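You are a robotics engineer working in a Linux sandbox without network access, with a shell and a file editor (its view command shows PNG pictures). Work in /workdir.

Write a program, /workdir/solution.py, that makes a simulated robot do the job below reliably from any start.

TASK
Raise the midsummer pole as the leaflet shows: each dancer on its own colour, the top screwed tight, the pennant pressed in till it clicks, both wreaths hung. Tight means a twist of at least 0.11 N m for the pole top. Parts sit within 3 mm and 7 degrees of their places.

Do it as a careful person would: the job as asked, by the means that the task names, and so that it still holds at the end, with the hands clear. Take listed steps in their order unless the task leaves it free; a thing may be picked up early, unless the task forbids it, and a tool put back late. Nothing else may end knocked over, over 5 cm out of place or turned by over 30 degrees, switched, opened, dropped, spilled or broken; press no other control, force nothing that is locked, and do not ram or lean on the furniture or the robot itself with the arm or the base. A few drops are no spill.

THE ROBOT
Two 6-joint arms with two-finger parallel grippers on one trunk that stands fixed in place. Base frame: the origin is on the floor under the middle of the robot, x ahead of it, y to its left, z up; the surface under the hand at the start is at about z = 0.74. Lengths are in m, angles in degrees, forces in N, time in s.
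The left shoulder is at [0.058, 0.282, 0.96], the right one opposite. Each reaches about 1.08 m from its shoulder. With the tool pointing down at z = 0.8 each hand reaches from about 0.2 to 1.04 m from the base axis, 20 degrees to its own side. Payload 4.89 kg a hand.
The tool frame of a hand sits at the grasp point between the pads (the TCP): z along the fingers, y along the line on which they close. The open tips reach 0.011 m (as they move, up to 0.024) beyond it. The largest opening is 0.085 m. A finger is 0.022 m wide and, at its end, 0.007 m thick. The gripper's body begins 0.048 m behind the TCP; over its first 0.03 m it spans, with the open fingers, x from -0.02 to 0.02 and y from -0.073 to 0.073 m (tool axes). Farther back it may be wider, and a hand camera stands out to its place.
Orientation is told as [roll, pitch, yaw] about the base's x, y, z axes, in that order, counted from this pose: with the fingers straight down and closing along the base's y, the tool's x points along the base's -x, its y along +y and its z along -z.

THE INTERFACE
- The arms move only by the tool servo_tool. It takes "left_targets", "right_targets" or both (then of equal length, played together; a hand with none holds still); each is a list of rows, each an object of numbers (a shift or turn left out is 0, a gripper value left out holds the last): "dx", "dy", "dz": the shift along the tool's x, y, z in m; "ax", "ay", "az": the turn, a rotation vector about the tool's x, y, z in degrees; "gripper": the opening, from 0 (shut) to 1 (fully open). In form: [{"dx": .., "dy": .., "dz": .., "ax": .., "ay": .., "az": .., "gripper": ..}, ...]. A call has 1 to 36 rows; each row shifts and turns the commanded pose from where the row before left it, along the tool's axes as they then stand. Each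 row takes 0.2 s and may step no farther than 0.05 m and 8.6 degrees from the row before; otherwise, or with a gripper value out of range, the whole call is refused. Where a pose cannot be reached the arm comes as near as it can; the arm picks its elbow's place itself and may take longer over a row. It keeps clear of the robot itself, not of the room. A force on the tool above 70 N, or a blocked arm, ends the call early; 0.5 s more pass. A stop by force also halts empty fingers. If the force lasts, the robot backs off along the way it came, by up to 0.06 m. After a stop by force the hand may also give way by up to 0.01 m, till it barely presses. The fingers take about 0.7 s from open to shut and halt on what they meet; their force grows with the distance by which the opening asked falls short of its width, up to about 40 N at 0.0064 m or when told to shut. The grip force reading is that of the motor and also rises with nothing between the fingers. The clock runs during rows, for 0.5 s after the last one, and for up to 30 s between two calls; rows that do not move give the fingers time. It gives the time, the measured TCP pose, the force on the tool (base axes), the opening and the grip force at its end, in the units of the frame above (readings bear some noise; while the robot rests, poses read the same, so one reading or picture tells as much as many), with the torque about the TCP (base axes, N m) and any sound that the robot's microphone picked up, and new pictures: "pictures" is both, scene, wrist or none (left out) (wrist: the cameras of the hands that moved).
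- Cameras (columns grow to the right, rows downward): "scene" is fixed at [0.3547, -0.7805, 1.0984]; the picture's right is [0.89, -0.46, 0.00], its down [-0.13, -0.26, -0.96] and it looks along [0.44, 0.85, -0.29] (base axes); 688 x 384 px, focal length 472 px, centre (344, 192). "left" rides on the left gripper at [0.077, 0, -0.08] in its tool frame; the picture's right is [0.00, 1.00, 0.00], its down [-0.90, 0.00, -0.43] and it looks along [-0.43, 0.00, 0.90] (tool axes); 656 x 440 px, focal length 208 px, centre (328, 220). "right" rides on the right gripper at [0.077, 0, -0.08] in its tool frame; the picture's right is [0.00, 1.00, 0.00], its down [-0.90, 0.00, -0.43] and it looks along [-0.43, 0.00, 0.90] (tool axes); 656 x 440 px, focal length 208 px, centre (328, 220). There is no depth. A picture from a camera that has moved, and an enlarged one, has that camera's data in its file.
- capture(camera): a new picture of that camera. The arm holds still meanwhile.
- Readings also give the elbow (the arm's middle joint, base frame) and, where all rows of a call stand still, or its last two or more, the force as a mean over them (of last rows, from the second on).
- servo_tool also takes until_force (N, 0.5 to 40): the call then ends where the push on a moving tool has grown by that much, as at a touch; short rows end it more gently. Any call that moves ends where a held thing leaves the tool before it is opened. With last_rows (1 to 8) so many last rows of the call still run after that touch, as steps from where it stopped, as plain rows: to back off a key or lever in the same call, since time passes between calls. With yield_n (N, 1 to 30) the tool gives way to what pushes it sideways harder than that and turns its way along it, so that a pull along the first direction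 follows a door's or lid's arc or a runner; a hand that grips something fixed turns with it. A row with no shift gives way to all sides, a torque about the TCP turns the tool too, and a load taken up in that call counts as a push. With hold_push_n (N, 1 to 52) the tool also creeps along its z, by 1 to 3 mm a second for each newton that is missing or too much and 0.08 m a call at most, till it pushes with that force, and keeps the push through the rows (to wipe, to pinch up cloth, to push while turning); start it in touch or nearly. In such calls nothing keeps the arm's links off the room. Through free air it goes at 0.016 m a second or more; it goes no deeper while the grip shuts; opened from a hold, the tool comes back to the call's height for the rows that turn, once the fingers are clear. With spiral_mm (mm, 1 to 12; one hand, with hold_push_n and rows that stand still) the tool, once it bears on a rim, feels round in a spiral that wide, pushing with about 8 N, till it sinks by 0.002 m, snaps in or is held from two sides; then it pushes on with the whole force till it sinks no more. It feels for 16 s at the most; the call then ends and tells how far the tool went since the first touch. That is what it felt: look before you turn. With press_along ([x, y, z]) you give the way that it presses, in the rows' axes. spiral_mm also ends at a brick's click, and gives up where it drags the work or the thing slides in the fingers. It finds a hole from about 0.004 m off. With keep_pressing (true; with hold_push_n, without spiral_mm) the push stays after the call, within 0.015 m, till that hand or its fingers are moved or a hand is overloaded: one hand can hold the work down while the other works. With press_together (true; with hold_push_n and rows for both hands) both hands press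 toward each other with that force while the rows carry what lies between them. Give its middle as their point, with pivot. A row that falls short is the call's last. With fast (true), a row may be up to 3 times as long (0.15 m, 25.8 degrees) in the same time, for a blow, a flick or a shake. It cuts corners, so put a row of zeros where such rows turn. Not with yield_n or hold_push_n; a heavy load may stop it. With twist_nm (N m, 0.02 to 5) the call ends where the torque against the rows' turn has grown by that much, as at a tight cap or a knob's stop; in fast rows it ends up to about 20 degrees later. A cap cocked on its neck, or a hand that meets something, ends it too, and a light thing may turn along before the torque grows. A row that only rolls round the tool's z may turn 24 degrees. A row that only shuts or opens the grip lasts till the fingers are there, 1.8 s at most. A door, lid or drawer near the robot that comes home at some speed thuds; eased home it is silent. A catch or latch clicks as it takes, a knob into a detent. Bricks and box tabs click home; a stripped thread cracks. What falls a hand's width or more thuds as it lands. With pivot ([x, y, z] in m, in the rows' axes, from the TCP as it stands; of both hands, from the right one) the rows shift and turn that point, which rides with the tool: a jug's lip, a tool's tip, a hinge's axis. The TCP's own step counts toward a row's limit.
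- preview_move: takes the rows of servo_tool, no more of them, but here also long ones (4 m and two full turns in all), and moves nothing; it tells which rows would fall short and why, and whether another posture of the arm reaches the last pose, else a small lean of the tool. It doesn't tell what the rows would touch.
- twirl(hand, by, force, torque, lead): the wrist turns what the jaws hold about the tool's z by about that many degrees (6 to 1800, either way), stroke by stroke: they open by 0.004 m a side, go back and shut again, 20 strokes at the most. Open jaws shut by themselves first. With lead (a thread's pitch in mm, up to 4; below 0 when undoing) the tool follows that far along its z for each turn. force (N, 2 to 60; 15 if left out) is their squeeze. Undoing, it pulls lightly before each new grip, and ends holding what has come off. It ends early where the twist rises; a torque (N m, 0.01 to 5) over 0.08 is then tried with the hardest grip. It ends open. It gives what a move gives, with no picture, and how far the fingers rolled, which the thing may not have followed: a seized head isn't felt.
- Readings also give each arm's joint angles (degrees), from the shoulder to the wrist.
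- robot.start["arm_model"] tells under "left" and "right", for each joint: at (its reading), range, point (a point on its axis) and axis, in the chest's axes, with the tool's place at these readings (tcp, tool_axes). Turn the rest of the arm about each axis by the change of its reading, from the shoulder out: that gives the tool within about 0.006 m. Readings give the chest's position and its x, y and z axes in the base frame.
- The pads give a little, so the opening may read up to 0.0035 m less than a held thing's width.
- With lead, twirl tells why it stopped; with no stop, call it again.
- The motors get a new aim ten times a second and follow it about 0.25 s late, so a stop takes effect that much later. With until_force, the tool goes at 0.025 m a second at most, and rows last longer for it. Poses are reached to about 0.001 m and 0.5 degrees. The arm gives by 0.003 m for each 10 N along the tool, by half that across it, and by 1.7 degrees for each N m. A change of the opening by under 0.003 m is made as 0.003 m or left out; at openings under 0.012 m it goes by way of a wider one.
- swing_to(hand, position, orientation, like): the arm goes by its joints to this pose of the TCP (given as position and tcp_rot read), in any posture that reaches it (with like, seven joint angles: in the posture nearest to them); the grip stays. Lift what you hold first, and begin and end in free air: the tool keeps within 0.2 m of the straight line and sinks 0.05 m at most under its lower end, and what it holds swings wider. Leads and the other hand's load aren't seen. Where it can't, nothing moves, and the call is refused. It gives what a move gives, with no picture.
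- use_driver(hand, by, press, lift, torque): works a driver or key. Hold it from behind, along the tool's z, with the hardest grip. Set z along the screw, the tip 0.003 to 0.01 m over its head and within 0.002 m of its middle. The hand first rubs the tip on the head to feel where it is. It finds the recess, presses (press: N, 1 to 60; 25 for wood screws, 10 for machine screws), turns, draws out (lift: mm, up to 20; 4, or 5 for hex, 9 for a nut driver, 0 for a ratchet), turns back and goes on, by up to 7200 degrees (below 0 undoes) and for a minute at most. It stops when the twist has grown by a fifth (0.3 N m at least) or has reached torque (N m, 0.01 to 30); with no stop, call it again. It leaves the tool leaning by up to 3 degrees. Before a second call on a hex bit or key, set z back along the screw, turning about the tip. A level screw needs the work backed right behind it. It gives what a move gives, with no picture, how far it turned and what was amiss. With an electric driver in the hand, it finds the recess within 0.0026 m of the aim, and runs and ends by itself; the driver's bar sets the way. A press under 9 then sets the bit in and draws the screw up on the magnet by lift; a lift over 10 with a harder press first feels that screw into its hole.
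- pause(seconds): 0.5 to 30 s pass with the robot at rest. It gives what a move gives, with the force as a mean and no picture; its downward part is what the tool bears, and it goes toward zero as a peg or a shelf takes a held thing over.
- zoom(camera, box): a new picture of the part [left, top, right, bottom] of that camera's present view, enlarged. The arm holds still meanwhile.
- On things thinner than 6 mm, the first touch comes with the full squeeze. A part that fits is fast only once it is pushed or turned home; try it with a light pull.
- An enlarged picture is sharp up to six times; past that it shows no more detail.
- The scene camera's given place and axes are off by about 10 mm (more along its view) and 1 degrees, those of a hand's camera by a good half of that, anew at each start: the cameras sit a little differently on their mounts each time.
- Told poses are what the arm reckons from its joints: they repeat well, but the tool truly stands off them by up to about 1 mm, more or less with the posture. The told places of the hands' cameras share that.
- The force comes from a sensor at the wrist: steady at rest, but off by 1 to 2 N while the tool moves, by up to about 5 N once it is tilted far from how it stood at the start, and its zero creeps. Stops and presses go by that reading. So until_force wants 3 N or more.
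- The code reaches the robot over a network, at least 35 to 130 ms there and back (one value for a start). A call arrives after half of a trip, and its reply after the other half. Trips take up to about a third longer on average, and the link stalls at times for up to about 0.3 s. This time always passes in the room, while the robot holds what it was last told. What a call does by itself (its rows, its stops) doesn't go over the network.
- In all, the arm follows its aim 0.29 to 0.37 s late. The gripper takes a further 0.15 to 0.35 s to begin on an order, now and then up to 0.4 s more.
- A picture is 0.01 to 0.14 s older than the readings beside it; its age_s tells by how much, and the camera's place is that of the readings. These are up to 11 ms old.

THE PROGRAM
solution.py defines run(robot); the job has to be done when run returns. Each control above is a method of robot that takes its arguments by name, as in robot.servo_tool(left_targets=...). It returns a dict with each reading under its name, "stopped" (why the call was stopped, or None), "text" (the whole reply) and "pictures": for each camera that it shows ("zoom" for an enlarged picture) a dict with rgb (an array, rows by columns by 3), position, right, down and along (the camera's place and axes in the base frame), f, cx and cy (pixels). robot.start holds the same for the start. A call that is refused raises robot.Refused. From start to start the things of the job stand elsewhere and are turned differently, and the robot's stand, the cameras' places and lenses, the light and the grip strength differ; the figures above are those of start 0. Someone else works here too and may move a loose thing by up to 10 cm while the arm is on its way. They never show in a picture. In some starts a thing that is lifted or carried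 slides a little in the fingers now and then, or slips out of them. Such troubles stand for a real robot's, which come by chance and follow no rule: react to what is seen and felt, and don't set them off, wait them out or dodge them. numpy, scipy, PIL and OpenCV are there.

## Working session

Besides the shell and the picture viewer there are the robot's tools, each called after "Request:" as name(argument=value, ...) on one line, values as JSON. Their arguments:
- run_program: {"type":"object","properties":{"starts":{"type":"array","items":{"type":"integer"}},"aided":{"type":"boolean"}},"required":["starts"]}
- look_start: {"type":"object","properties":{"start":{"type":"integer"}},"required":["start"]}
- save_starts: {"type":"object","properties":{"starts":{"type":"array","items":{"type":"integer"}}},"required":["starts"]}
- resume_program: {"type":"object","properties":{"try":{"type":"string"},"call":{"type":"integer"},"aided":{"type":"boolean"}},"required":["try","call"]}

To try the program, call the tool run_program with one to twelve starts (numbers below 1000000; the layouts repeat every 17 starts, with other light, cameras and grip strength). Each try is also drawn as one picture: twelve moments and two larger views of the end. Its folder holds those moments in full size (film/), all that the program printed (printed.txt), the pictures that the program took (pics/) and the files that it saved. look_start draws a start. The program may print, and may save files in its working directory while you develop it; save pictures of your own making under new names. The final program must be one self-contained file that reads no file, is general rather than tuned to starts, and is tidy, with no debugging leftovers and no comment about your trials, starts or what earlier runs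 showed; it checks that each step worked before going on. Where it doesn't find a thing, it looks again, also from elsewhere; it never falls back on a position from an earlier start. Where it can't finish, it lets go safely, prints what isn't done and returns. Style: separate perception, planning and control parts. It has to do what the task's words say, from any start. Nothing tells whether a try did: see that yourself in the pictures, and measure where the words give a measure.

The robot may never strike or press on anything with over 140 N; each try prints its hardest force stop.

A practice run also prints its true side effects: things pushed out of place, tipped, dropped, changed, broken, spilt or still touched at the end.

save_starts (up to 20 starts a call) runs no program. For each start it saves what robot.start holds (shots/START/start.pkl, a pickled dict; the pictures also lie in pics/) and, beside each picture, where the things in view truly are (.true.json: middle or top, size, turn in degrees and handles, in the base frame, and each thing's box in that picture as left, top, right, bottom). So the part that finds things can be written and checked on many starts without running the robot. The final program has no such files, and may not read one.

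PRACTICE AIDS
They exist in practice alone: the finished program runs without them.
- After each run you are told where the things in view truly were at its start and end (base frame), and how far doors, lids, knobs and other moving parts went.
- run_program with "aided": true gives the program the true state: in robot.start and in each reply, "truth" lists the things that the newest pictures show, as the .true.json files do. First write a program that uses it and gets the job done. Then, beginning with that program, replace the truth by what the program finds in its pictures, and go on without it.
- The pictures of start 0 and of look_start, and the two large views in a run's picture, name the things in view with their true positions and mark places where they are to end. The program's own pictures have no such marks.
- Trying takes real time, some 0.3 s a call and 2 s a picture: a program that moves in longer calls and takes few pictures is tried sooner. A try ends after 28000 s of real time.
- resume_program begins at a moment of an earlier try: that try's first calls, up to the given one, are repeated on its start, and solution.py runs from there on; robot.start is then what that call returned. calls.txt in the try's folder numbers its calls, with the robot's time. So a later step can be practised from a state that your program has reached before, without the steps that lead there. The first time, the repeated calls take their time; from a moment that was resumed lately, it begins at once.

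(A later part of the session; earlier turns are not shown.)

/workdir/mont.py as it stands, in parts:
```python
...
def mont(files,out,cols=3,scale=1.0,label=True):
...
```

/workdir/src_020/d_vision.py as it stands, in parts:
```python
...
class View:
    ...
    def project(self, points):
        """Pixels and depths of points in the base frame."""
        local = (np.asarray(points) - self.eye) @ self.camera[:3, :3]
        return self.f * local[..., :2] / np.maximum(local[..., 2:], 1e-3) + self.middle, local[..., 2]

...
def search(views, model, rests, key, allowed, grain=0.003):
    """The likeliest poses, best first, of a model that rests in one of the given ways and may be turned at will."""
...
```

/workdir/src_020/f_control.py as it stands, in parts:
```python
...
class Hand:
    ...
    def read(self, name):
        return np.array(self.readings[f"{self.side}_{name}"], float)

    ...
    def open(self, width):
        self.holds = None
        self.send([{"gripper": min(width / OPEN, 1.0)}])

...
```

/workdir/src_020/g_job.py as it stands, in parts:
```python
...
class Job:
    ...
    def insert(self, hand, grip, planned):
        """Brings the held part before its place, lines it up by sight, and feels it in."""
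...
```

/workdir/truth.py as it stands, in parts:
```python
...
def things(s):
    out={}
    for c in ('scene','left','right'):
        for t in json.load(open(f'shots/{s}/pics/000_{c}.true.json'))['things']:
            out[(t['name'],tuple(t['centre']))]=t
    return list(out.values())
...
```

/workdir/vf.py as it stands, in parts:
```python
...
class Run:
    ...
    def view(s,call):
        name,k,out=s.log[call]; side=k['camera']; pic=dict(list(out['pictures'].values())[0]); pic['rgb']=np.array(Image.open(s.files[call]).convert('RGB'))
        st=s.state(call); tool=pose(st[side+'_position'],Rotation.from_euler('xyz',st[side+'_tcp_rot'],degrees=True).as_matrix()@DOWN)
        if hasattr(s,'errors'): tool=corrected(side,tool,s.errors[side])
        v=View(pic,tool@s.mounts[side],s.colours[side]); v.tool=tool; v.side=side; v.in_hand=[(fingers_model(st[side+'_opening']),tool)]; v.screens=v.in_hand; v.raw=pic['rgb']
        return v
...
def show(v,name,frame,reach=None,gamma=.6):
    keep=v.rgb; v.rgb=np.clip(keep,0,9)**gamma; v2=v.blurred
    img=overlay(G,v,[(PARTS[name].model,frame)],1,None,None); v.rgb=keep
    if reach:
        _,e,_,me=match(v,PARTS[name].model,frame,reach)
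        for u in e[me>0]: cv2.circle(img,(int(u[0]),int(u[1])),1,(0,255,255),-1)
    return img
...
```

```bash
cd /workdir; export OMP_NUM_THREADS=1 OPENBLAS_NUM_THREADS=1; python vf.py 020_start5 566:0 588 333 360; awk '$1>=367 && $1<=440' runs/020_start5/trace.txt | grep -v "survey\|lean 16" | cut -c1-180 | head -60; cat src/c_parts.py
```

```text
 367  842.8     take_stock
 382  868.6       forget_moved 
 382  868.6         ~ find foot sup 0.75 sc 0.91 at [719.9 20.1 756.5] yaw -90 zz 1.00
 382  868.6       seek   
 382  868.6         ~ find pole sup 0.72 sc 0.84 at [673.5 -86.0 751.0] yaw -122 zz -0.01
 382  868.6 fit_in pole carry(5.7 right w20 c1.5 tilt75 sp8 goal[720 20 745])
 382  868.6   grasp right pole carry(5.7 right w20 c1.5 tilt75 sp8 goal[720 20 745])
 386  897.5     look_again right pole
 387  897.5       ~ level pole sup 0.78/0.68 sc 0.89 at [753.2 -136.9 751.7] d [-1.2 0.3 -0.0] [-10.3 6.5 -0.3]
 387  897.5 fit_in pole carry(5.8 right w20 c1.5 tilt75 sp8 goal[720 20 745])
 387  897.5   grasp right pole carry(5.8 right w20 c1.5 tilt75 sp8 goal[720 20 745])
 389  901.8     look_again right pole
 390  901.8       ~ level pole sup 0.83/0.79 sc 0.90 at [753.1 -136.7 751.7] d [-0.1 0.2 0.0] [-2.3 1.5 0.1]
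 392  907.3     feel [9.9 -9.1 -48.1] 5 -> 0 at[639.6 -62.9 769.9] F[-0.9 -1.2 1.4] M[0.21 -0.08 0.03] w28.7
 393  908.6     shut ->  at[639.5 -62.9 769.9] F[-0.9 -0.9 1.0] M[0.14 -0.10 0.01] w20.4
 393  908.6   lift right pole 
 394  911.1     feel [0.0 0.0 33.5] 12 -> 0 at[639.4 -63.0 803.1] F[-0.8 -0.7 0.7] M[0.14 -0.07 0.01] w20.4
 394  911.1   insert right  [701.8 22.8 880.2]
 396  920.1     travel right [700.7 22.6 961.8]  ->  lean 75 roll 15
 397  920.1     ~ hand pole sup 0.76/0.82 sc 0.64 at [720.3 20.2 826.2] d [-0.1 -0.1 0.0] [-1.6 -0.0 -0.4]
 398  920.1     ~ level foot sup 0.00/0.00 sc 0.00 at [719.9 20.1 740.4] d [0.0 0.0 0.0] [0.0 0.0 0.0]
 400  927.1     ~ hand pole sup 0.83/0.81 sc 0.59 at [720.1 21.2 776.6] d [-0.0 0.1 0.0] [-1.4 -0.0 -0.4]
 401  927.1     ~ level foot sup 1.00/1.00 sc nan at [718.8 20.1 740.4] d [-1.1 0.1 -0.0] [0.0 0.0 0.1]
 405  933.0     trim [701.0 23.8 900.7] ->  err[0.4 0.3 -0.2] 0.5
 406  934.5     feel [0.0 -0.0 -25.5] 4 0.002 -> 1 at[700.9 24.0 897.4] F[-1.1 -0.3 3.7] M[0.11 0.29 0.05] w20.4
 407  936.6     waggle [0.4 -0.2 -1000.0] [720.2 20.8 762.1] 4 ->  at[701.0 25.6 897.4] F[-1.3 -0.3 5.9] M[0.07 0.13 0.05] w20.4
 408  938.7     waggle [0.4 -0.2 -1000.0] [720.7 20.9 762.2] -8 ->  at[701.0 23.3 897.7] F[-1.1 0.1 2.8] M[0.06 0.35 -0.03] w20.4
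 409  940.9     waggle [0.4 -0.2 -1000.0] [720.2 21.3 762.4] 12 ->  at[701.9 26.9 897.4] F[-1.5 -1.7 4.1] M[0.12 0.18 0.21] w20.4
 410  943.0     waggle [0.4 -0.2 -1000.0] [720.5 21.0 762.1] -16 ->  at[700.9 21.0 897.3] F[-1.9 0.7 5.8] M[0.05 0.45 -0.08] w20.4
 411  945.2     waggle [0.4 -0.2 -1000.0] [719.4 20.8 761.9] 8 ->  at[701.6 24.0 896.2] F[-0.9 -0.4 2.8] M[0.10 0.39 0.04] w20.4
 412  963.5       !! ['the right tool went since the first touch: [0.0011, -0.0001, -0.0013]']
 412  963.5     spiral [0.4 -0.2 -1000.0] ->  at[701.9 23.9 879.2] F[-3.0 1.1 11.1] M[0.20 0.33 0.09] w20.4
 416  969.1   ~ level foot sup 0.81/0.86 sc 0.96 at [720.9 20.8 740.4] d [1.0 0.8 -0.0] [-0.0 -0.0 1.4]
 417  969.1   ~ keyed pole sup 0.65/0.69 sc 0.82 at [721.3 21.2 744.9] d [0.4 0.4 -0.0] [0.1 -0.1 0.0]
 417  969.1 fit_in crossbar carry(0.5 right w20 c0.0 tilt0 sp16 goal[721 21 912])
 417  969.1   grasp right crossbar carry(0.5 right w20 c0.0 tilt0 sp16 goal[721 21 912])
 419  976.4     travel right [810.4 -389.8 816.7]  ->  lean 0 roll 6
 420  977.7     look_again right crossbar
 421  977.7       ~ level crossbar sup 0.96/0.93 sc 0.97 at [810.3 -389.3 740.4] d [0.0 0.5 0.0] [-0.0 -0.1 0.0]
 423  982.5     feel [0.0 -0.0 -50.0] 5 -> 0 at[810.0 -390.0 767.5] F[0.1 0.3 0.4] M[-0.04 0.02 0.00] w36.4
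 424  983.9     shut ->  at[810.0 -390.0 767.6] F[0.2 0.2 0.7] M[-0.02 0.03 0.00] w20.1
 424  983.9   lift right crossbar 
 425  986.6     feel [0.0 0.0 40.0] 12 -> 0 at[810.2 -390.2 807.9] F[0.5 0.0 -0.2] M[0.01 0.07 -0.01] w20.1
 425  986.6   insert right  [720.8 20.9 938.7]
 428  997.2     travel right [721.5 20.7 988.6]  ->  lean 0 roll -68
 429  997.2     ~ hand crossbar sup 0.94/0.93 sc 0.90 at [721.0 20.2 961.4] d [0.2 -0.6 0.0] [-0.0 -0.1 0.0]
 430  997.2     ~ level foot sup 0.98/0.98 sc 0.96 at [721.2 20.8 740.4] d [0.3 -0.0 0.0] [-0.0 0.0 -0.0]
 432  999.8     ~ keyed pole sup 0.80/0.80 sc 0.94 at [721.5 21.1 744.9] d [-0.1 -0.1 0.0] [-0.0 0.1 -0.0]
 434 1002.1     ~ hand crossbar sup 0.92/0.91 sc 0.89 at [721.3 20.6 950.3] d [-0.0 -0.0 0.0] [-0.0 -0.1 -0.0]
 438 1007.8     trim [721.6 21.2 966.6] ->  err[-0.6 -0.3 -0.1] 0.2
 439 1011.8     feel [-0.0 0.0 -32.0] 4 0.002 -> 1 at[721.0 20.8 939.5] F[0.4 0.2 1.2] M[-0.02 0.07 -0.01] w20.1

COLOURS = ("purple", "red", "blue", "yellow", "white")      # in their order round the foot
PEG_RING, PEG_ANGLES, FOOT_TOP, PEG_TOP = 0.053, (18, 90, 162, 234, 306), 0.022, 0.032
TENON, SHOULDER, STUD_TOP = 0.0175, 0.1675, 0.1915          # heights on the pole
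BAR_THICK, PIN_START, PIN_END = 0.012, 0.065, 0.0847
HOOK = 0.0723                                               # from the crossbar's middle to a hung eyelet's
TOP_HEIGHT, SOCKET, PENNANT_HEIGHT = 0.0546, 0.015, 0.063
THREAD_START = 0.0037                                       # how far the top stands over its seat before it is turned
EYE = 0.0353                                                # from a wreath's middle to its eyelet's
EYES_APART = 42.5                                           # the angle between a dancer's eyes


def foot_model():
    pieces = [lathe([(0, 0), (75, 0), (75, 19.8), (72.8, 22), (0, 22)], "green", 48),
              block([(8.1, 5.1, 22.05), (0, 0, 22.05)], "dark")]
    for colour, angle in zip(COLOURS, PEG_ANGLES):
        place = PEG_RING / MM * level(angle)
        pieces.append(placed(lathe([(15.05, 22.1), (0, 22.1)], colour, 32), place))
        pieces.append(placed(lathe([(4.2, 22), (4.2, 31), (3, 32.2), (0, 32.2)], "hidden", 8), place))
    return Model(*pieces)


def dancer_model(colour):
    profile = [(0, 0), (11.4, 0), (11.38, 17.2), (11.15, 20), (9.7, 29.9), (5.6, 34.8), (8.4, 38.3), (8.88, 46),
               (4, 52.1), (0, 52.1)]
    return Model(lathe(profile, [colour, colour, "dark", colour, colour] + ["skin"] * 4),
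                 placed(torus(7.9, 1.32, "leaf", 16, 6), (0, 0, 48.6)))


def pole_model():
    return Model(block([(0, 0, 0), (7, 4, 0), (7.8, 4.8, 1), (7.8, 4.8, 17.5)], "wood"),
                 lathe([(0, 17.5), (10.5, 17.5), (9.5, 167.5), (0, 167.5)], "wood"),
                 box(6.4, 3.8, 167.5, 177.5, "wood"),
                 lathe([(2.95, 177.5), (2.95, 190.2), (1.9, 191.6), (0, 191.6)], "brass", 12),
                 *garland((9.9, 20.7), (9.55, 163.1), 2.05, 4))


def crossbar_model():
    pin = lathe([(2.85, 65), (2.85, 78), (4, 82.4), (2.5, 84.7), (0, 84.7)], "brass", 12)
    wood = block([(0, 0, 0), (6.85, 4.3, 0), (63.9, 9, 0), (64.9, 10, 1), (64.9, 10, 11), (63.9, 9, 12),
                  (6.85, 4.3, 12), (0, 0, 12)], ["dark"] + ["green"] * 5 + ["dark"])
    return Model(wood, placed(pin, (0, 0, 6), turn(Y, 90)), placed(pin, (0, 0, 6), turn(Y, -90)))


def top_model():
    profile = [(0, 0), (3, 0), (13, 0), (13, 19.7), (8.6, 26.1), (8.6, 42.7), (10.4, 44.7), (10.4, 53.1), (8.9, 54.6),
               (0, 54.6)]
    return Model(lathe(profile, ["dark"] + ["wood"] * 4 + ["brass"] * 4),
                 *garland((9.2, 25.7), (9, 40.7), 1.75, 1))


def cloth(corners, paint):
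    """A flat piece, 3 mm thick, in the x-z plane."""
    middle = np.mean(corners, axis=0)
    rings = [[(x, y, z) for x, z in ring] for ring, y in
             (([middle] * 3, 1.5), (corners, 1.5), (corners, -1.5), ([middle] * 3, -1.5))]
    return skin_over(rings, paint)


def pennant_model():
    return Model(lathe([(0, 0), (2.3, 0), (3.1, 0.8), (3.1, 55.8), (4.15, 59.6), (2.4, 63), (0, 63)], "white", 12),
                 cloth([(3, 29), (52, 43.3), (3, 43.3)], "yellow"), cloth([(3, 43.3), (52, 43.3), (3, 55.8)], "blue"))


def wreath_model():
    """The ring lies in the x-z plane; the eyelet is up, and its bore runs along x."""
    eyelet = lathe([(6.6, -4), (8.2, -4), (8.2, 4), (6.6, 4), (6.6, -4)], "brass", 20)
    pieces = [placed(torus(23.05, 5, "leaf", 16, 8), rot=turn(X, 90)), placed(eyelet, (0, 0, EYE / MM), turn(Y, 90))]
    for index, side in itertools.product(range(8), (90, -90)):
        flower = lathe([(0, 4.1), (3.7, 5.1), (0, 6.1)], "white" if index % 2 else "yellow", 8)
        pieces.append(placed(flower, turn(Y, 45 * index) @ (23.05 * Z), turn(X, side)))
    return Model(*pieces)


def rack_model():
    return Model(box(64, 22, 0, 24, "brown"))


def stand_model():
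    pin = lathe([(3, 50), (3, 65), (4, 68), (0, 70)], "brass", 8)
    return Model(box(30, 22, 0, 10, "brown"), box(8, 8, 10, 107, "brown"), box(50, 8, 107, 119, "brown"),
                 placed(pin, (0, 0, 113), turn(Y, 90)), placed(pin, (0, 0, 113), turn(Y, -90)))


def feeder_model():
    return Model(box(60, 54, 0, 74, "slate"), placed(box(38, 57, 74.5, 75.5, "white"), (0, -28, 0)))


def leaflet_model():
    """The leaning sheet with its large green figures; y points away from the reader."""
    pieces = [placed(box(210, 150, -2, 0, "white"), (0, 150, 0))]
    for x, y, wide, high in ((139, 68, 40, 40), (-160, 194, 36, 21), (20, 33, 30, 16)):
        points, faces, paints = lathe([(1, 0.2), (0, 0.2)], "green")
        pieces.append((points * (wide, high, 1) + (x, y, 0), faces, paints))
    return Model(*[placed(piece, rot=turn(X, 63)) for piece in pieces])


def tip_reach(width):
    """How far the finger tips stand out beyond the TCP at that opening."""
    return np.sqrt(0.057 ** 2 - (width / 2 - 0.005) ** 2) - 0.0325


def pads(width, length):
    half, tip = width / 2 / MM, tip_reach(width) / MM
    return [placed(box(11, 6.5, tip - length, tip, "hidden"), (0, side * (half + 6.5), 0)) for side in (1, -1)]


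def fingers_model(width):
    """What the hand puts in its own camera's way (tool frame)."""
    half, tip = width / 2 / MM, tip_reach(width) / MM
    links = [placed(box(16, 17, -90, tip - 35, "hidden"), (0, side * (half + 17), 0)) for side in (1, -1)]
    return Model(box(20, 45, -110, -47, "hidden"), *pads(width, 37), *links)


SLIT = Model(*pads(0.004, 34))      # all that hides a thing as thin as the pennant
```

View /workdir/tmp/m.png

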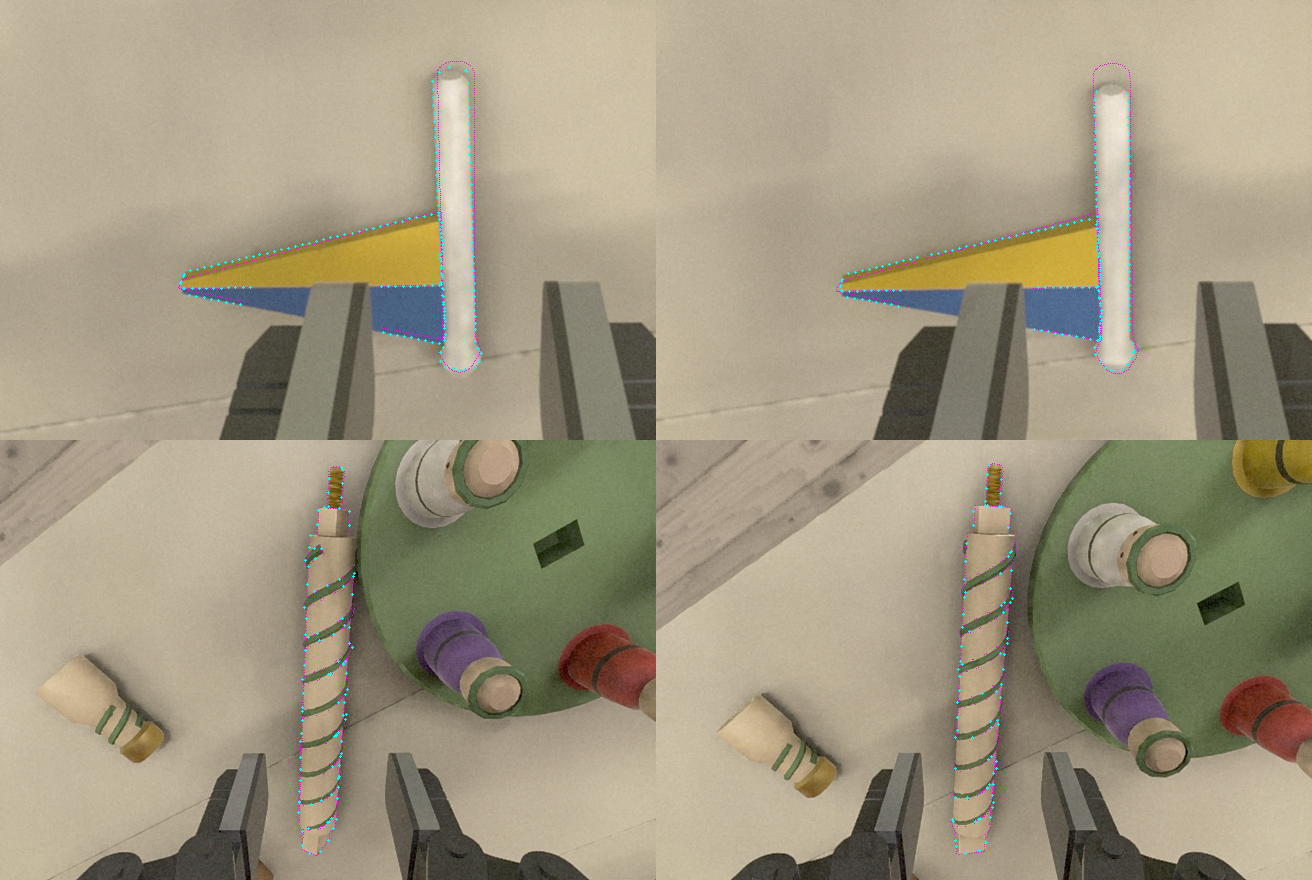

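```bash
cd /workdir; export OMP_NUM_THREADS=1 OPENBLAS_NUM_THREADS=1; awk '$1>=66 && $1<=335' runs/020_start7/trace.txt | grep -v "survey\|lean 16" | grep -n -i "yellow\|MISHAP\|drag\|!!\|free_up\|DROP\|stock" | cut -c1-200 | head -70; awk '$1>=146 && $1<=156' runs/020_start7/trace.txt | cut -c1-260
```

```text
3:  67  211.0   lift left yellow dancer 
6:  68  213.3       DROP yellow dancer [674.8 72.0 859.6]
7:  70  217.2         MISHAP the yellow dancer slipped out of the fingers
9:  70  217.2 take_stock
13:  89  246.2     ~ seat yellow dancer sup 0.04/0.05 sc 0.31 at [697.8 1.7 761.6] d [0.2 0.7 -0.0] [0.0 0.0 -0.0]
14:  89  246.2     ~ find yellow dancer sup 0.77 sc 0.97 at [676.0 84.6 765.6] yaw -0 zz 1.00
55: 138  339.9 fit_in yellow dancer carry(0.1 left w23 c0.0 tilt0 sp16 goal[698 1 762])
56: 138  339.9   grasp left yellow dancer carry(0.1 left w23 c0.0 tilt0 sp16 goal[698 1 762])
58: 143  354.9     look_again left yellow dancer
59: 144  354.9       ~ level yellow dancer sup 0.99/0.99 sc 0.98 at [675.7 84.6 739.6] d [-0.2 0.0 0.0] [-0.0 0.1 -0.0]
62: 147  361.6   lift left yellow dancer 
66: 150  368.1     ~ hand yellow dancer sup 0.05/0.10 sc 0.30 at [697.7 0.8 825.9] d [-0.1 -0.0 -0.0] [-0.0 -0.0 0.0]
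68: 152  372.8     MISHAP the yellow dancer slipped out of the fingers
70: 152  372.8 take_stock
71: 153  374.3       !! ['stopped in row 5 (left hand): the held thing left the tool; the commanded pose is now the measured one']
72: 153  374.3       MISHAP the left arm was held up
74: 153  374.3 take_stock
78: 169  400.3     ~ seat yellow dancer sup 0.05/0.06 sc 0.31 at [697.5 1.9 761.6] d [-0.4 0.9 0.0] [0.0 0.0 -0.0]
79: 169  400.3     ~ find yellow dancer sup 0.72 sc 0.69 at [682.0 -29.0 750.6] yaw 140 zz -0.03
110: 199  468.1       DROP white dancer [696.6 -40.6 865.2]
111: 200  470.7       !! ['heard: thud', 'stopped in row 9 (left hand): the held thing left the tool; the commanded pose is now the measured one']
112: 201  472.7       MISHAP the white dancer slipped out of the fingers
114: 201  472.7 take_stock
153: 256  587.0 free_up yellow dancer
155: 256  587.0 take_stock
159: 273  618.8 free_up yellow dancer
161: 273  618.8 take_stock
165: 289  653.5 free_up yellow dancer
167: 289  653.5 take_stock
171: 303  684.0 free_up yellow dancer
173: 303  684.0 take_stock
177: 318  716.5 free_up yellow dancer
179: 318  716.5 take_stock
183: 334  750.2 free_up yellow dancer
 146  360.1     feel [-0.1 -0.0 -58.5] 5 -> 0 at[675.7 84.5 771.2] F[0.5 0.1 0.5] M[-0.02 0.06 -0.01] w39.2
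 147  361.6     shut ->  at[675.5 84.7 772.0] F[0.5 0.1 0.6] M[-0.04 0.08 -0.01] w22.4
 147  361.6   lift left yellow dancer 
 148  363.9     feel [0.0 0.0 30.0] 12 -> 0 at[675.5 84.6 801.2] F[0.0 -0.6 -0.4] M[0.05 0.01 -0.01] w22.4
 148  363.9   insert left  [697.5 1.2 793.4]
 149  368.1     travel left [697.2 1.3 858.1]  ->  lean 0 roll -23
 150  368.1     ~ hand yellow dancer sup 0.05/0.10 sc 0.30 at [697.7 0.8 825.9] d [-0.1 -0.0 -0.0] [-0.0 -0.0 0.0]
 151  368.1     ~ level foot sup 0.96/0.94 sc 0.97 at [740.4 -30.2 739.7] d [-0.1 -0.4 -0.0] [0.0 -0.1 -0.1]
 152  372.8     MISHAP the yellow dancer slipped out of the fingers
 152  372.8 empty_hands
 152  372.8 take_stock
 152  372.8   survey 
 153  374.3       !! ['stopped in row 5 (left hand): the held thing left the tool; the commanded pose is now the measured one']
 153  374.3       MISHAP the left arm was held up
 153  374.3 empty_hands
 153  374.3 take_stock
 153  374.3   survey 
 155  382.5     travel right [700.0 -330.0 1100.0]  ->  lean 16 roll -4
```

View /workdir/runs/020_start7/film.png

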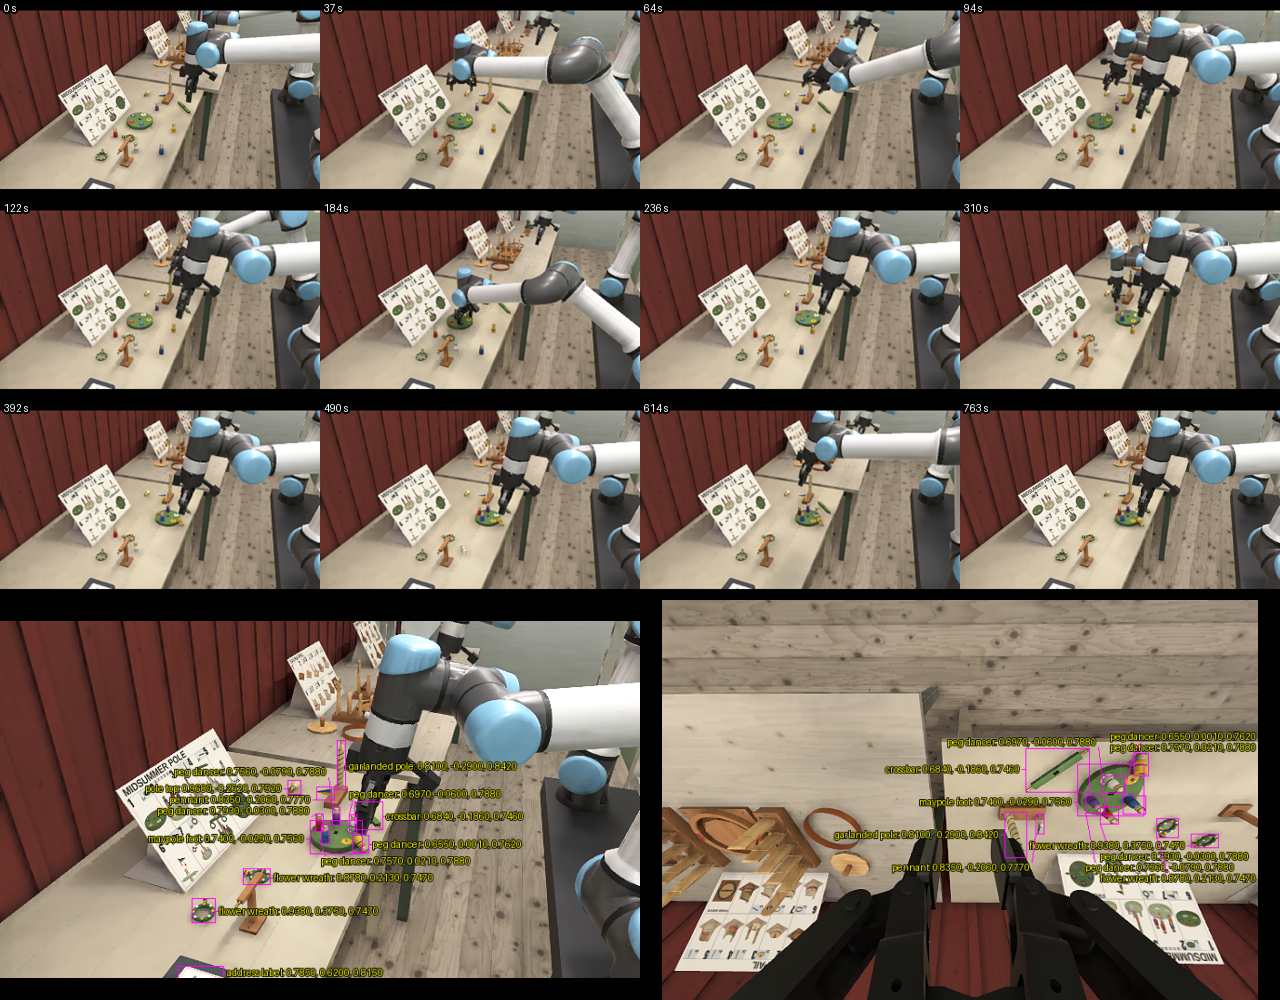

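```bash
cd /workdir; export OMP_NUM_THREADS=1 OPENBLAS_NUM_THREADS=1; cat > t36.py <<'E'
from vf import *
R=Run('020_start7')
calls=[i for i,e in enumerate(R.log) if e[0]=='zoom' and 153<i<170]; print(calls)
print([k for k in R.log[calls[1]][2]]); 
for t in R.log[calls[1]][2]['truth']: print(t)
ims=[]
for c in calls[1:3]:
    v=R.view(c); p=v.project(np.array([[.68,-.01,.76]]))[0][0].astype(int); x0,y0=np.clip(p-[75,50],0,v.size-[150,100])
    im=show(v,'yellow dancer',R.frames['yellow dancer'])
    for a in (v.raw,im): ims.append(cv2.resize(np.ascontiguousarray(a[y0:y0+100,x0:x0+150]),None,fx=4,fy=4,interpolation=cv2.INTER_CUBIC))
mont(ims,'tmp/m.png',2,1)
E
python t36.py 2>&1 | cut -c1-330; cat mock.py; cat src/b_mesh.py | sed -n 60,98p
```

```text
[155, 159, 164, 167]
['stopped', 'text', '1.73 times; it has an f, cx and cy of its own', 'truth', 'pictures']
{'name': 'maypole foot', 'centre': [0.74, -0.029, 0.756], 'size': [0.15, 0.15, 0.032], 'yaw': -90.0, 'tilt': 0, 'foot_top_z': [0.74, 0.772]}
{'name': 'peg dancer', 'centre': [0.949, 0.22, 0.766], 'size': [0.024, 0.024, 0.052], 'yaw': 19.0, 'tilt': 0, 'foot_top_z': [0.74, 0.792]}
{'name': 'peg dancer', 'centre': [0.757, 0.021, 0.788], 'size': [0.024, 0.024, 0.052], 'yaw': -9.0, 'tilt': 0, 'foot_top_z': [0.762, 0.814]}
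{'name': 'peg dancer', 'centre': [0.655, -0.001, 0.762], 'size': [0.024, 0.024, 0.052], 'yaw': -93.0, 'tilt': 135, 'foot_top_z': [0.733, 0.791]}
{'name': 'peg dancer', 'centre': [0.799, 0.288, 0.766], 'size': [0.024, 0.024, 0.052], 'yaw': -21.0, 'tilt': 0, 'foot_top_z': [0.74, 0.792]}
{'name': 'peg dancer', 'centre': [0.757, -0.079, 0.788], 'size': [0.024, 0.024, 0.052], 'yaw': 30.0, 'tilt': 0, 'foot_top_z': [0.762, 0.814]}
{'name': 'garlanded pole', 'centre': [0.81, -0.29, 0.842], 'size': [0.021, 0.021, 0.191], 'yaw': -90.0, 'tilt': 0, 'foot_top_z': [0.747, 0.938]}
{'name': 'crossbar', 'centre': [0.684, -0.186, 0.746], 'size': [0.17, 0.02, 0.012], 'yaw': -46.0, 'tilt': 0, 'foot_top_z': [0.74, 0.752]}
{'name': 'flower wreath', 'centre': [0.938, 0.375, 0.747], 'size': [0.06, 0.018, 0.074], 'yaw': 25.0, 'tilt': 86, 'foot_top_z': [0.736, 0.759]}
{'name': 'flower wreath', 'centre': [0.878, 0.213, 0.747], 'size': [0.06, 0.018, 0.074], 'yaw': 96.0, 'tilt': 86, 'foot_top_z': [0.736, 0.759]}
{'name': 'pole top', 'centre': [0.968, -0.262, 0.752], 'size': [0.026, 0.026, 0.055], 'yaw': 88.0, 'tilt': 94, 'foot_top_z': [0.738, 0.767]}
{'name': 'pennant', 'centre': [0.835, -0.206, 0.777], 'size': [0.055, 0.006, 0.063], 'yaw': 10.0, 'tilt': 2, 'foot_top_z': [0.744, 0.809]}
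{'name': 'address label', 'centre': [0.785, 0.62, 0.815], 'size': [0.076, 0.114, 0.0], 'yaw': -90.0, 'tilt': 0, 'foot_top_z': [0.814, 0.816]}
# crude offline stand-in for the robot: catches logic errors only
import sys,os,pickle,time,numpy as np,cv2
import solution as S
from solution import *
class Refused(Exception): pass
def truth(s):
    F=pickle.load(open(f'/workdir/tmp/found{s}.pkl','rb')); out={}
    for k,v in F.items():
        if k=='wreath': out['left wreath'],out['right wreath']=sorted(v,key=lambda f:-f[1,3])
        else: out[{'bar':'crossbar','pen':'pennant'}.get(k,k+' dancer' if k in COLOURS else k)]=v[0]
    return out
class Mock:
    Refused=Refused
    def __init__(s,layout,events=()):
        s.F=truth(layout); s.F.update({n:s.F[n]@pose(rot=turn(Z,77*i+13*layout)) for i,n in enumerate(DANCERS)}); s.t=0; s.events=list(events); s.rng=np.random.default_rng(layout)
        s.T={h:pose((.655,.29*k,1.014),DOWN) for h,k in SIDES.items()}; s.w={h:.085 for h in SIDES}; s.held={h:None for h in SIDES}
        s.M={h:CAMERA@pose(s.rng.normal(0,.003,3),turn(s.rng.normal(0,.3,3))) for h in SIDES}; s.roll={h:0 for h in SIDES}
        s.fitted=[]; s.screwed=0; s.push=0; s.text=''; s.lifts={}
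        s.start=s.reply(None); s.start['pictures']={h:s.pic(h) for h in SIDES}
    def reply(s,stopped):
        r=dict(stopped=stopped,text=s.text,time=s.t,pictures={}); s.text=''
        for h in SIDES:
            T=s.T[h]; r[h+'_position']=list(np.round(T[:3,3],4)); r[h+'_tcp_rot']=list(np.round(Rotation.from_matrix(T[:3,:3]@DOWN.T).as_euler('xyz',degrees=True),1))
            r[h+'_opening']=s.w[h]; r[h+'_wrist_force']=[0,0,s.push]; r[h+'_moment']=[0,0,min(.3,max(0,s.screwed-1300)*.007) if s.held[h] and s.held[h][0]=='top' else 0]
            r[h+'_joint angles']=[0]*6+[-SIDES[h]*s.roll[h]]
        return r
    def scene(s):
        sc=Scene(); sc.frames=s.F; return sc
    def pic(s,h,box=None):
        W,H,f,c=656,440,208.,np.array([328.,220.])
        if box is not None: z=W/(box[2]-box[0]); f*=z; c=(c-box[:2])*z
        C=s.T[h]@s.M[h]; img=np.zeros((H*2,W*2,3),np.float32); img[:]=1; polys=[]
        for m,T in [(PARTS[n].model,T) for n,T in s.F.items()]+[(fingers_model(s.w[h]),s.T[h])]:
            P=apply(inverse(C)@T,m.points); u=(f*P[:,:2]/np.maximum(P[:,2:],1e-3)+c)*2-.5
            ok=(((apply(inverse(T),C[:3,3])-m.middles)*m.normals).sum(1)>0)&(P[m.faces,2].min(1)>.005)&(np.abs(u[m.faces]).max((1,2))<3e4)
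            col=paint_colours(m.paints)*(.9+.15*(m.normals@T[2,:3]))[:,None]
            if m is PARTS['foot'].model: col[m.paints==PAINT['hidden']]=paint_colours(PAINT['wood'])
            big=m is PARTS['foot'].model or any(m is p.model for p in FIXTURES.values())
            d=np.linalg.norm(P[m.faces].mean(1),axis=1)
            if big: d=10-np.arange(len(d))*1e-5+(m is PARTS['leaflet'].model)
            polys+=[(d[i],np.int32(u[m.faces[i]]*16),col[i]) for i in np.flatnonzero(ok)]
        for d,p,col in sorted(polys,key=lambda q:-q[0]): cv2.fillConvexPoly(img,p,tuple(map(float,col)),cv2.LINE_8,4)
        for n,T in s.F.items():
            for a in (21,-21) if n in DANCERS else ():
                p=apply(T,.0088*level(a)+.043*Z); q=apply(inverse(C),p)
                if (T[:3,:3]@level(a))@unit((C[:3,3]-p)*[1,1,0])>.3 and q[2]>.03 and not (s.held[h] and s.held[h][0]==n): cv2.circle(img,tuple(np.int32(((f*q[:2]/q[2]+c)*2-.5)*16).tolist()),int(.0008*f/q[2]*32),(.15,.15,.15),-1,8,4)
        img=cv2.resize(img,(W,H),interpolation=cv2.INTER_AREA)*[180,168,145]+s.rng.normal(0,1.5,(H,W,3))
        return dict(rgb=np.clip(img,0,255).astype(np.uint8),f=f,cx=c[0],cy=c[1])
    def capture(s,camera): return dict(text='',pictures={camera:s.pic(camera)})
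    def zoom(s,camera,box): return dict(text='',pictures={'zoom':s.pic(camera,np.array(box))})
    def pause(s,seconds): s.t+=seconds; return s.reply(None)
    def drop(s,n):
        p=PARTS[n]; rs=p.fallen or p.laid; c=apply(s.F[n],p.model.centre)
        s.F[n]=pose((c[0]+s.rng.normal(0,.015),c[1]+s.rng.normal(0,.015),.74),turn(Z,s.rng.uniform(0,360)))@rs[s.rng.integers(len(rs))]
    def servo_tool(s,until_force=None,twist_nm=None,hold_push_n=None,spiral_mm=None,press_along=None,**k):
        (key,rows),=k.items(); h=key.split('_')[0]; assert 1<=len(rows)<=36; stopped=None
        for r in rows:
            d=np.array([r.get(q,0) for q in('dx','dy','dz')]); a=np.array([r.get(q,0) for q in('ax','ay','az')])
            if norm(d)>.05 or norm(a)>(24 if norm(a[:2])<1e-6 and norm(d)<1e-9 else 8.6): raise Refused(str(r))
            new=s.T[h]@pose(d,turn(a)); s.t+=.2; H=s.held[h]
            if not H and s.w[h]==0 and 'pennant' in s.fitted and norm(new[:3,3]-apply(s.F['pennant'],(0,0,PENNANT_HEIGHT+tip_reach(0)-.003)))<.004 and d[2]>0:
                if until_force: stopped='touch'; break
                s.text='heard: snap'; s.F['pennant']=s.scene().seats('pennant')[0][0]
            if H and H[0] not in s.fitted and H[0]!='foot':
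                n=H[0]; f=new@H[1]; p=PARTS[n]
                if apply(f,p.model.points)[:,2].min()<.7395 and until_force: stopped='touch'; break
                if p.parent in s.F and (p.parent in s.fitted or p.parent=='foot'):
                    seats,way=s.scene().seats(n); off=f[:3,3]-seats[0][:3,3]
                    if norm(np.cross(off,way))<.003 and -.0005<off@way-(-.001 if n=='pennant' else 0) and n not in WREATHS:
                        if until_force: stopped='touch'; s.T[h]=shifted(new,-way*(off@way+.001*(n=='pennant'))); s.F[n]=s.T[h]@H[1]; break
                        if n=='pennant' and d[2]>0:
                            s.push+=3.3
                            if s.push>15: s.text='heard: snap'
                            s.T[h]=new; s.held[h]=(n,inverse(new)@s.F[n]); continue
                if s.events and s.events[0][1]==n and f[2,3]-s.lifts[n]>.04 and s.events[0][0]!='move':
                    e=s.events.pop(0)[0]
                    if e=='drop': s.drop(n); s.held[h]=H=None; s.w[h]=0; stopped='left'; break
                    s.held[h]=H=(n,pose((.002,0,.003),turn(Y,6))@H[1])
            s.T[h]=new
            j=joints_for(h,new); s.roll[h]=j[5] if j is not None else s.roll[h]+a[2]
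            if s.events and s.events[0][0]=='move' and norm(new[:3,3]-s.F[s.events[0][1]][:3,3])<.15:
                n=s.events.pop(0)[1]; s.F[n]=shifted(s.F[n],[-.03,.05,0])
            if H:
                n=H[0]
                if n=='foot' or n=='pole' and n in s.fitted:
                    ch=new@H[1]@inverse(s.F[n])
                    for q in ['foot']+s.fitted: s.F[q]=ch@s.F[q]; s.F[q][:3,:3]=Rotation.from_matrix(s.F[q][:3,:3]).as_matrix()
                elif n=='top' and n in s.fitted:
                    s.screwed+=a[2]; s.F[n]=shifted(s.scene().seats(n)[0][0],-Z*THREAD_START*min(1,s.screwed/1300))
                    if twist_nm and s.screwed>1308: stopped='twist'; break
                else: s.F[n]=new@H[1]
            if 'gripper' in r:
                w=r['gripper']*.085; s.t+=.6; s.push=0
                if w>s.w[h]:
                    if H and H[0] in ORDER and H[0] not in s.fitted and PARTS[H[0]].parent in s.fitted+['foot']:
                        seat=PARTS[H[0]].nearest(s.F[H[0]],s.scene().seats(H[0])[0][0]); g=gap(seat,s.F[H[0]])
                        if g[0]<.008: s.fitted.append(H[0]); s.F[H[0]]=shifted(seat,-.003*Z*(H[0] in WREATHS)+.006*Z*(H[0]=='pennant')); print(H[0][:6],'%.1f/%.1f'%(g[0]*1e3,g[1]),end=' ',flush=True)
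                    s.held[h]=None; s.w[h]=w
                else:
                    s.w[h]=w
                    if w==0:
                        c=[(gap(f@turn4@g.tool,new)[0]+gap(f@turn4@g.tool,new)[1]/5000,n,g) for n,f0 in s.F.items() if norm(f0[:3,3]-new[:3,3])<.25 for f in [PARTS[n].squared(f0)] for turn4 in [np.eye(4)] for g in sum(PARTS[n].grips_for(f),[])+POLE_HOLDS*(n=='pole')]
                        e,n,g=min(c,key=lambda q:q[0])
                        if e<.012:
                            s.held[h]=(n,inverse(new)@s.F[n]); s.w[h]=g.width; s.lifts[n]=s.F[n][2,3]
                            if n=='pennant' and n in s.fitted: s.fitted.remove(n)
        s.t+=.5
        return s.reply(stopped)
if __name__=='__main__':
    ev=[tuple(a.replace('_',' ').split(':')) for a in sys.argv[2:]]
    os.makedirs(f'tmp/mock{sys.argv[1]}',exist_ok=True); m=Mock(int(sys.argv[1]),ev); os.chdir(f'tmp/mock{sys.argv[1]}')
    S.run(m); print('facing',[round(wrap(heading(m.F[n][:3,0])-heading(m.F[n][:3,3]-m.F['foot'][:3,3]))) for n in DANCERS],'fitted',len(m.fitted),'screwed %.0f'%m.screwed)
class Model:
    """A mesh with its edges, and points spread over its surface."""

    def __init__(self, *pieces):
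        points, faces, paints = [], [], []
        for piece_points, piece_faces, piece_paints in pieces:
            _, first, same = np.unique(np.round(piece_points, 5) + 0.0, axis=0, return_index=True, return_inverse=True)
            order = np.argsort(first)
            merged = np.argsort(order)[same.ravel()][piece_faces]
            whole = (merged != np.roll(merged, 1, axis=1)).all(axis=1)
            faces.append(merged[whole] + sum(map(len, points)))
            paints.append(piece_paints[whole])
            points.append(piece_points[first[order]] * MM)
        self.points, self.faces, self.paints = np.vstack(points), np.vstack(faces), np.concatenate(paints)
        corners = self.points[self.faces]
        normals = np.cross(corners[:, 1] - corners[:, 0], corners[:, 2] - corners[:, 0])
        self.areas = np.linalg.norm(normals, axis=1) / 2
        self.normals = normals / np.maximum(2 * self.areas, 1e-15)[:, None]
        self.middles = corners.mean(axis=1)
        self.centre = (self.points.min(axis=0) + self.points.max(axis=0)) / 2
        self.radius = np.linalg.norm(self.points - self.centre, axis=1).max()
        sharing = {}
        for index, face in enumerate(self.faces):
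            for a, b in zip(face, np.roll(face, 1)):
                sharing.setdefault((min(a, b), max(a, b)), []).append(index)
        self.edges = np.array(list(sharing))
        self.edge_faces = np.array([(pair[0], pair[-1]) for pair in sharing.values()])
        self.spots, self.spot_faces = self.spread(700)
        self.cloud = self.spread(int(np.clip(self.areas.sum() / 0.0035 ** 2, 100, 1500)))[0]
        self.grain = 0.35 * np.sqrt(self.areas.sum() / len(self.cloud))

    def spread(self, count):
        """Points spread evenly over the surface, and the faces they lie on."""
        steps = (np.arange(count) + 0.5) / count
        faces = np.searchsorted(np.cumsum(self.areas) / self.areas.sum(), steps)
        u, v = np.sqrt((np.arange(count) * 0.754877) % 1), (np.arange(count) * 0.569840) % 1
        weights = np.c_[1 - u, u * (1 - v), u * v]
        return np.einsum("nk,nkd->nd", weights, self.points[self.faces[faces]]), faces
```

View /workdir/tmp/m.png

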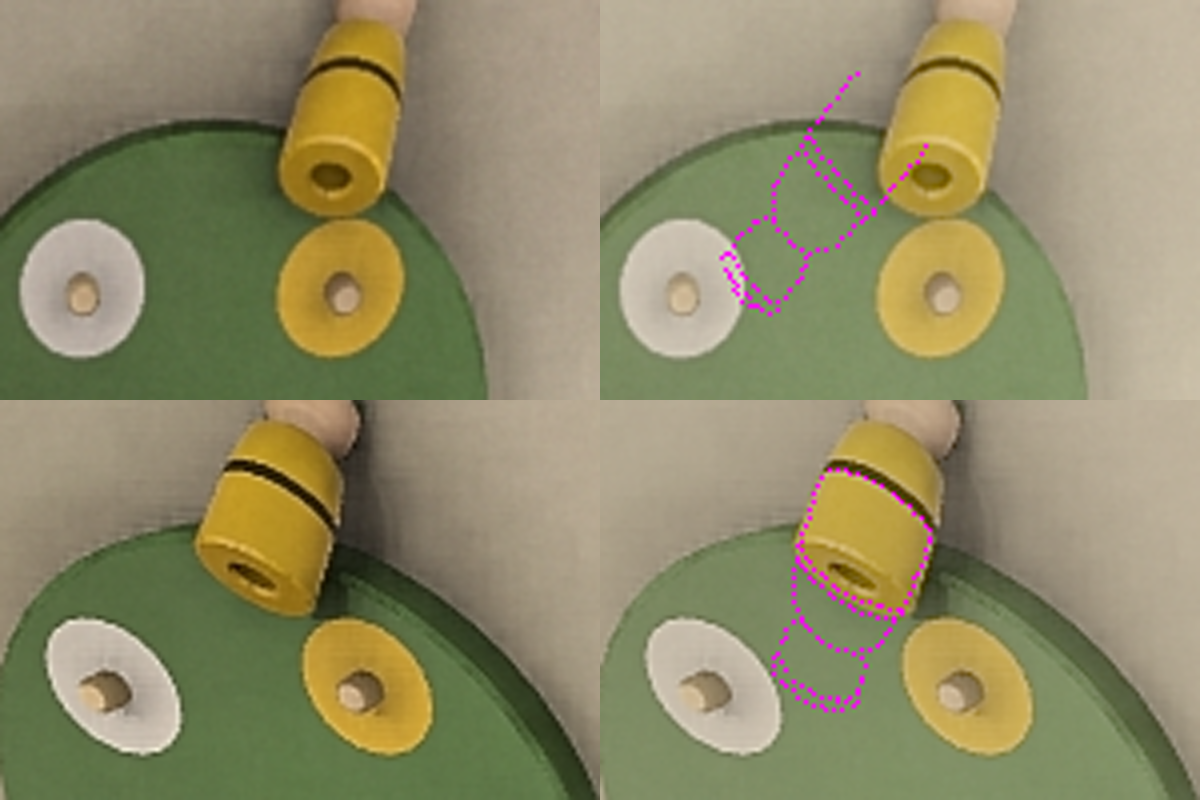

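```bash
cd /workdir; python - <<'E'
import glob,re,collections,numpy as np
D=collections.defaultdict(list)
for f in sorted(glob.glob('runs/01[89]_*/trace.txt')+glob.glob('runs/020_*/trace.txt')):
    L=open(f).read().split('\n')
    for i,l in enumerate(L):
        m=re.search(r'~ (level|keyed) (\w+ )?(dancer|pole|crossbar|top|pennant|wreath) sup ([\d.]+)/([\d.]+) sc (\S+)',l)
        if m and re.search('travel|look_again',L[i-1]) and re.search('grasp',' '.join(L[i-4:i])):
            D[((m[2] or '') if m[3]=='dancer' else '')+m[3]].append((float(m[4]),f.split('/')[1],l.split()[0]))
for k,v in D.items():
    v.sort(); print(k,len(v),'med %.2f'%np.median([x[0] for x in v]),[(a,b[:3]+'_'+b[9:],c) for a,b,c in v[:6]])
E
python - <<'E'
import sys; sys.path.insert(0,'/workdir')
from truth import things
for s in range(17):
    T=things(s); 
    T=T if isinstance(T,list) else list(T.values())
    p=[t for t in T if 'garlanded' in t['name']][0]; print(s,p['centre'][1],min(t['centre'][1] for t in T),end=' | ')
E
cat src/a_geometry.py | sed -n 1,112p
```

```text
crossbar 14 med 0.96 [(0.93, '019_20', '320'), (0.93, '020_3', '53'), (0.94, '019_22', '320'), (0.94, '019_42', '356'), (0.94, '020_1', '52'), (0.95, '019_26', '329')]
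blue dancer 14 med 0.98 [(0.73, '020_1', '106'), (0.92, '019_42', '241'), (0.95, '019_20', '125'), (0.97, '019_26', '198'), (0.97, '020_1', '272'), (0.98, '019_30', '228')]
yellow dancer 17 med 0.99 [(0.04, '020_3', '423'), (0.17, '020_3', '404'), (0.39, '020_3', '184'), (0.95, '020_3', '160'), (0.95, '020_5', '224'), (0.96, '019_22', '220')]
red dancer 15 med 0.98 [(0.95, '019_26', '248'), (0.95, '020_1', '248'), (0.97, '019_32', '192'), (0.97, '019_41', '191'), (0.97, '020_3', '360'), (0.97, '020_5', '175')]
white dancer 19 med 0.90 [(0.69, '019_32', '261'), (0.75, '019_32', '235'), (0.79, '019_32', '276'), (0.82, '019_32', '302'), (0.87, '020_5', '248'), (0.88, '019_26', '65')]
purple dancer 19 med 0.97 [(0.89, '020_3', '260'), (0.92, '020_1', '224'), (0.92, '020_3', '232'), (0.92, '020_3', '286'), (0.94, '019_18', '244'), (0.95, '020_3', '338')]
top 14 med 0.89 [(0.06, '020_5', '446'), (0.83, '019_32', '417'), (0.84, '019_30', '313'), (0.86, '019_18', '362'), (0.87, '019_20', '346'), (0.89, '019_22', '343')]
wreath 24 med 0.98 [(0.4, '019_42', '293'), (0.93, '019_42', '542'), (0.96, '019_32', '541'), (0.97, '019_22', '472'), (0.97, '019_22', '503'), (0.97, '019_30', '444')]
pole 12 med 0.94 [(0.78, '020_5', '387'), (0.83, '020_5', '390'), (0.9, '019_41', '298'), (0.91, '020_5', '307'), (0.94, '019_18', '316'), (0.94, '019_42', '333')]
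pennant 14 med 0.89 [(0.56, '020_5', '566'), (0.66, '020_5', '588'), (0.71, '020_5', '614'), (0.72, '020_5', '639'), (0.74, '020_5', '665'), (0.84, '019_41', '438')]
0 -0.29 -0.315 | 1 -0.19 -0.19 | 2 -0.24 -0.24 | 3 -0.29 -0.29 | 4 -0.34 -0.377 | 5 -0.29 -0.389 | 6 -0.19 -0.222 | 7 -0.29 -0.29 | 8 -0.29 -0.29 | 9 -0.19 -0.19 | 10 -0.29 -0.29 | 11 -0.24 -0.24 | 12 -0.19 -0.292 | 13 -0.29 -0.38 | 14 -0.39 -0.39 | 15 -0.29 -0.343 | 16 -0.34 -0.351 | """Raises the midsummer pole: dancers, pole, crossbar, top, pennant, wreaths."""
import functools
import itertools
from collections import namedtuple

import cv2
import numpy as np
from scipy import ndimage
from scipy.optimize import least_squares
from scipy.spatial import cKDTree
from scipy.spatial.transform import Rotation

# =============================================================================
# GEOMETRY: poses are 4 x 4 matrices, lengths in m, angles in degrees
# =============================================================================
MM = 0.001
X, Y, Z = np.eye(3)
DOWN = np.diag([-1.0, 1.0, -1.0])       # tool axes at roll = pitch = yaw = 0


def norm(v):
    return float(np.linalg.norm(v))


def unit(v):
    return np.asarray(v, float) / max(norm(v), 1e-12)


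def wrap(angle, period=360.0):
    return (angle + period / 2) % period - period / 2


def heading(v):
    return float(np.degrees(np.arctan2(v[1], v[0])))


def level(angle):
    """The level unit vector with that heading."""
    return np.array([np.cos(np.radians(angle)), np.sin(np.radians(angle)), 0.0])


def angle_between(a, b):
    return float(np.degrees(np.arccos(np.clip(unit(a) @ unit(b), -1, 1))))


def turn(axis, angle=1.0):
    """Rotation matrix of the rotation vector axis * angle."""
    return cv2.Rodrigues(np.asarray(axis, float) * np.radians(angle))[0]


def turn_vector(rot):
    return np.degrees(Rotation.from_matrix(rot).as_rotvec())


def turn_onto(a, b):
    """The least rotation that takes direction a to direction b."""
    return turn(unit(np.cross(a, b)), angle_between(a, b))


def pose(place=(0, 0, 0), rot=None):
    out = np.eye(4)
    out[:3, 3] = place
    if rot is not None:
        out[:3, :3] = rot
    return out


def inverse(frame):
    return pose(-frame[:3, :3].T @ frame[:3, 3], frame[:3, :3].T)


def apply(frame, points):
    return np.asarray(points, float) @ frame[:3, :3].T + frame[:3, 3]


def shifted(frame, shift):
    """The pose moved by a shift given in base axes."""
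    return pose(frame[:3, 3] + shift, frame[:3, :3])


def backed(tool, distance):
    """The pose moved back along its own z."""
    return shifted(tool, -distance * tool[:3, 2])


def turned(frame, rot, centre):
    """The pose turned about a point; rot and centre are in base axes."""
    return pose(centre + rot @ (frame[:3, 3] - centre), rot @ frame[:3, :3])


def gap(a, b):
    """Distance and angle between two poses."""
    return norm(a[:3, 3] - b[:3, 3]), norm(turn_vector(a[:3, :3].T @ b[:3, :3]))


def between(a, b, share):
    """The pose that lies that share of the straight way from a to b."""
    rot = a[:3, :3] @ turn(turn_vector(a[:3, :3].T @ b[:3, :3]), share)
    return pose(a[:3, 3] + share * (b[:3, 3] - a[:3, 3]), rot)


def axes_from(z, y):
    """Right-handed axes with this z, and a y as near to the given one as may be."""
    z = unit(z)
    x = unit(np.cross(y, z))
    return np.column_stack([x, np.cross(z, x), z])


def tool_axes(yaw, lean=0.0):
    """Tool pointing down, leaning away from its camera's side by lean."""
    return turn(Z, yaw) @ turn(Y, -lean) @ DOWN
```

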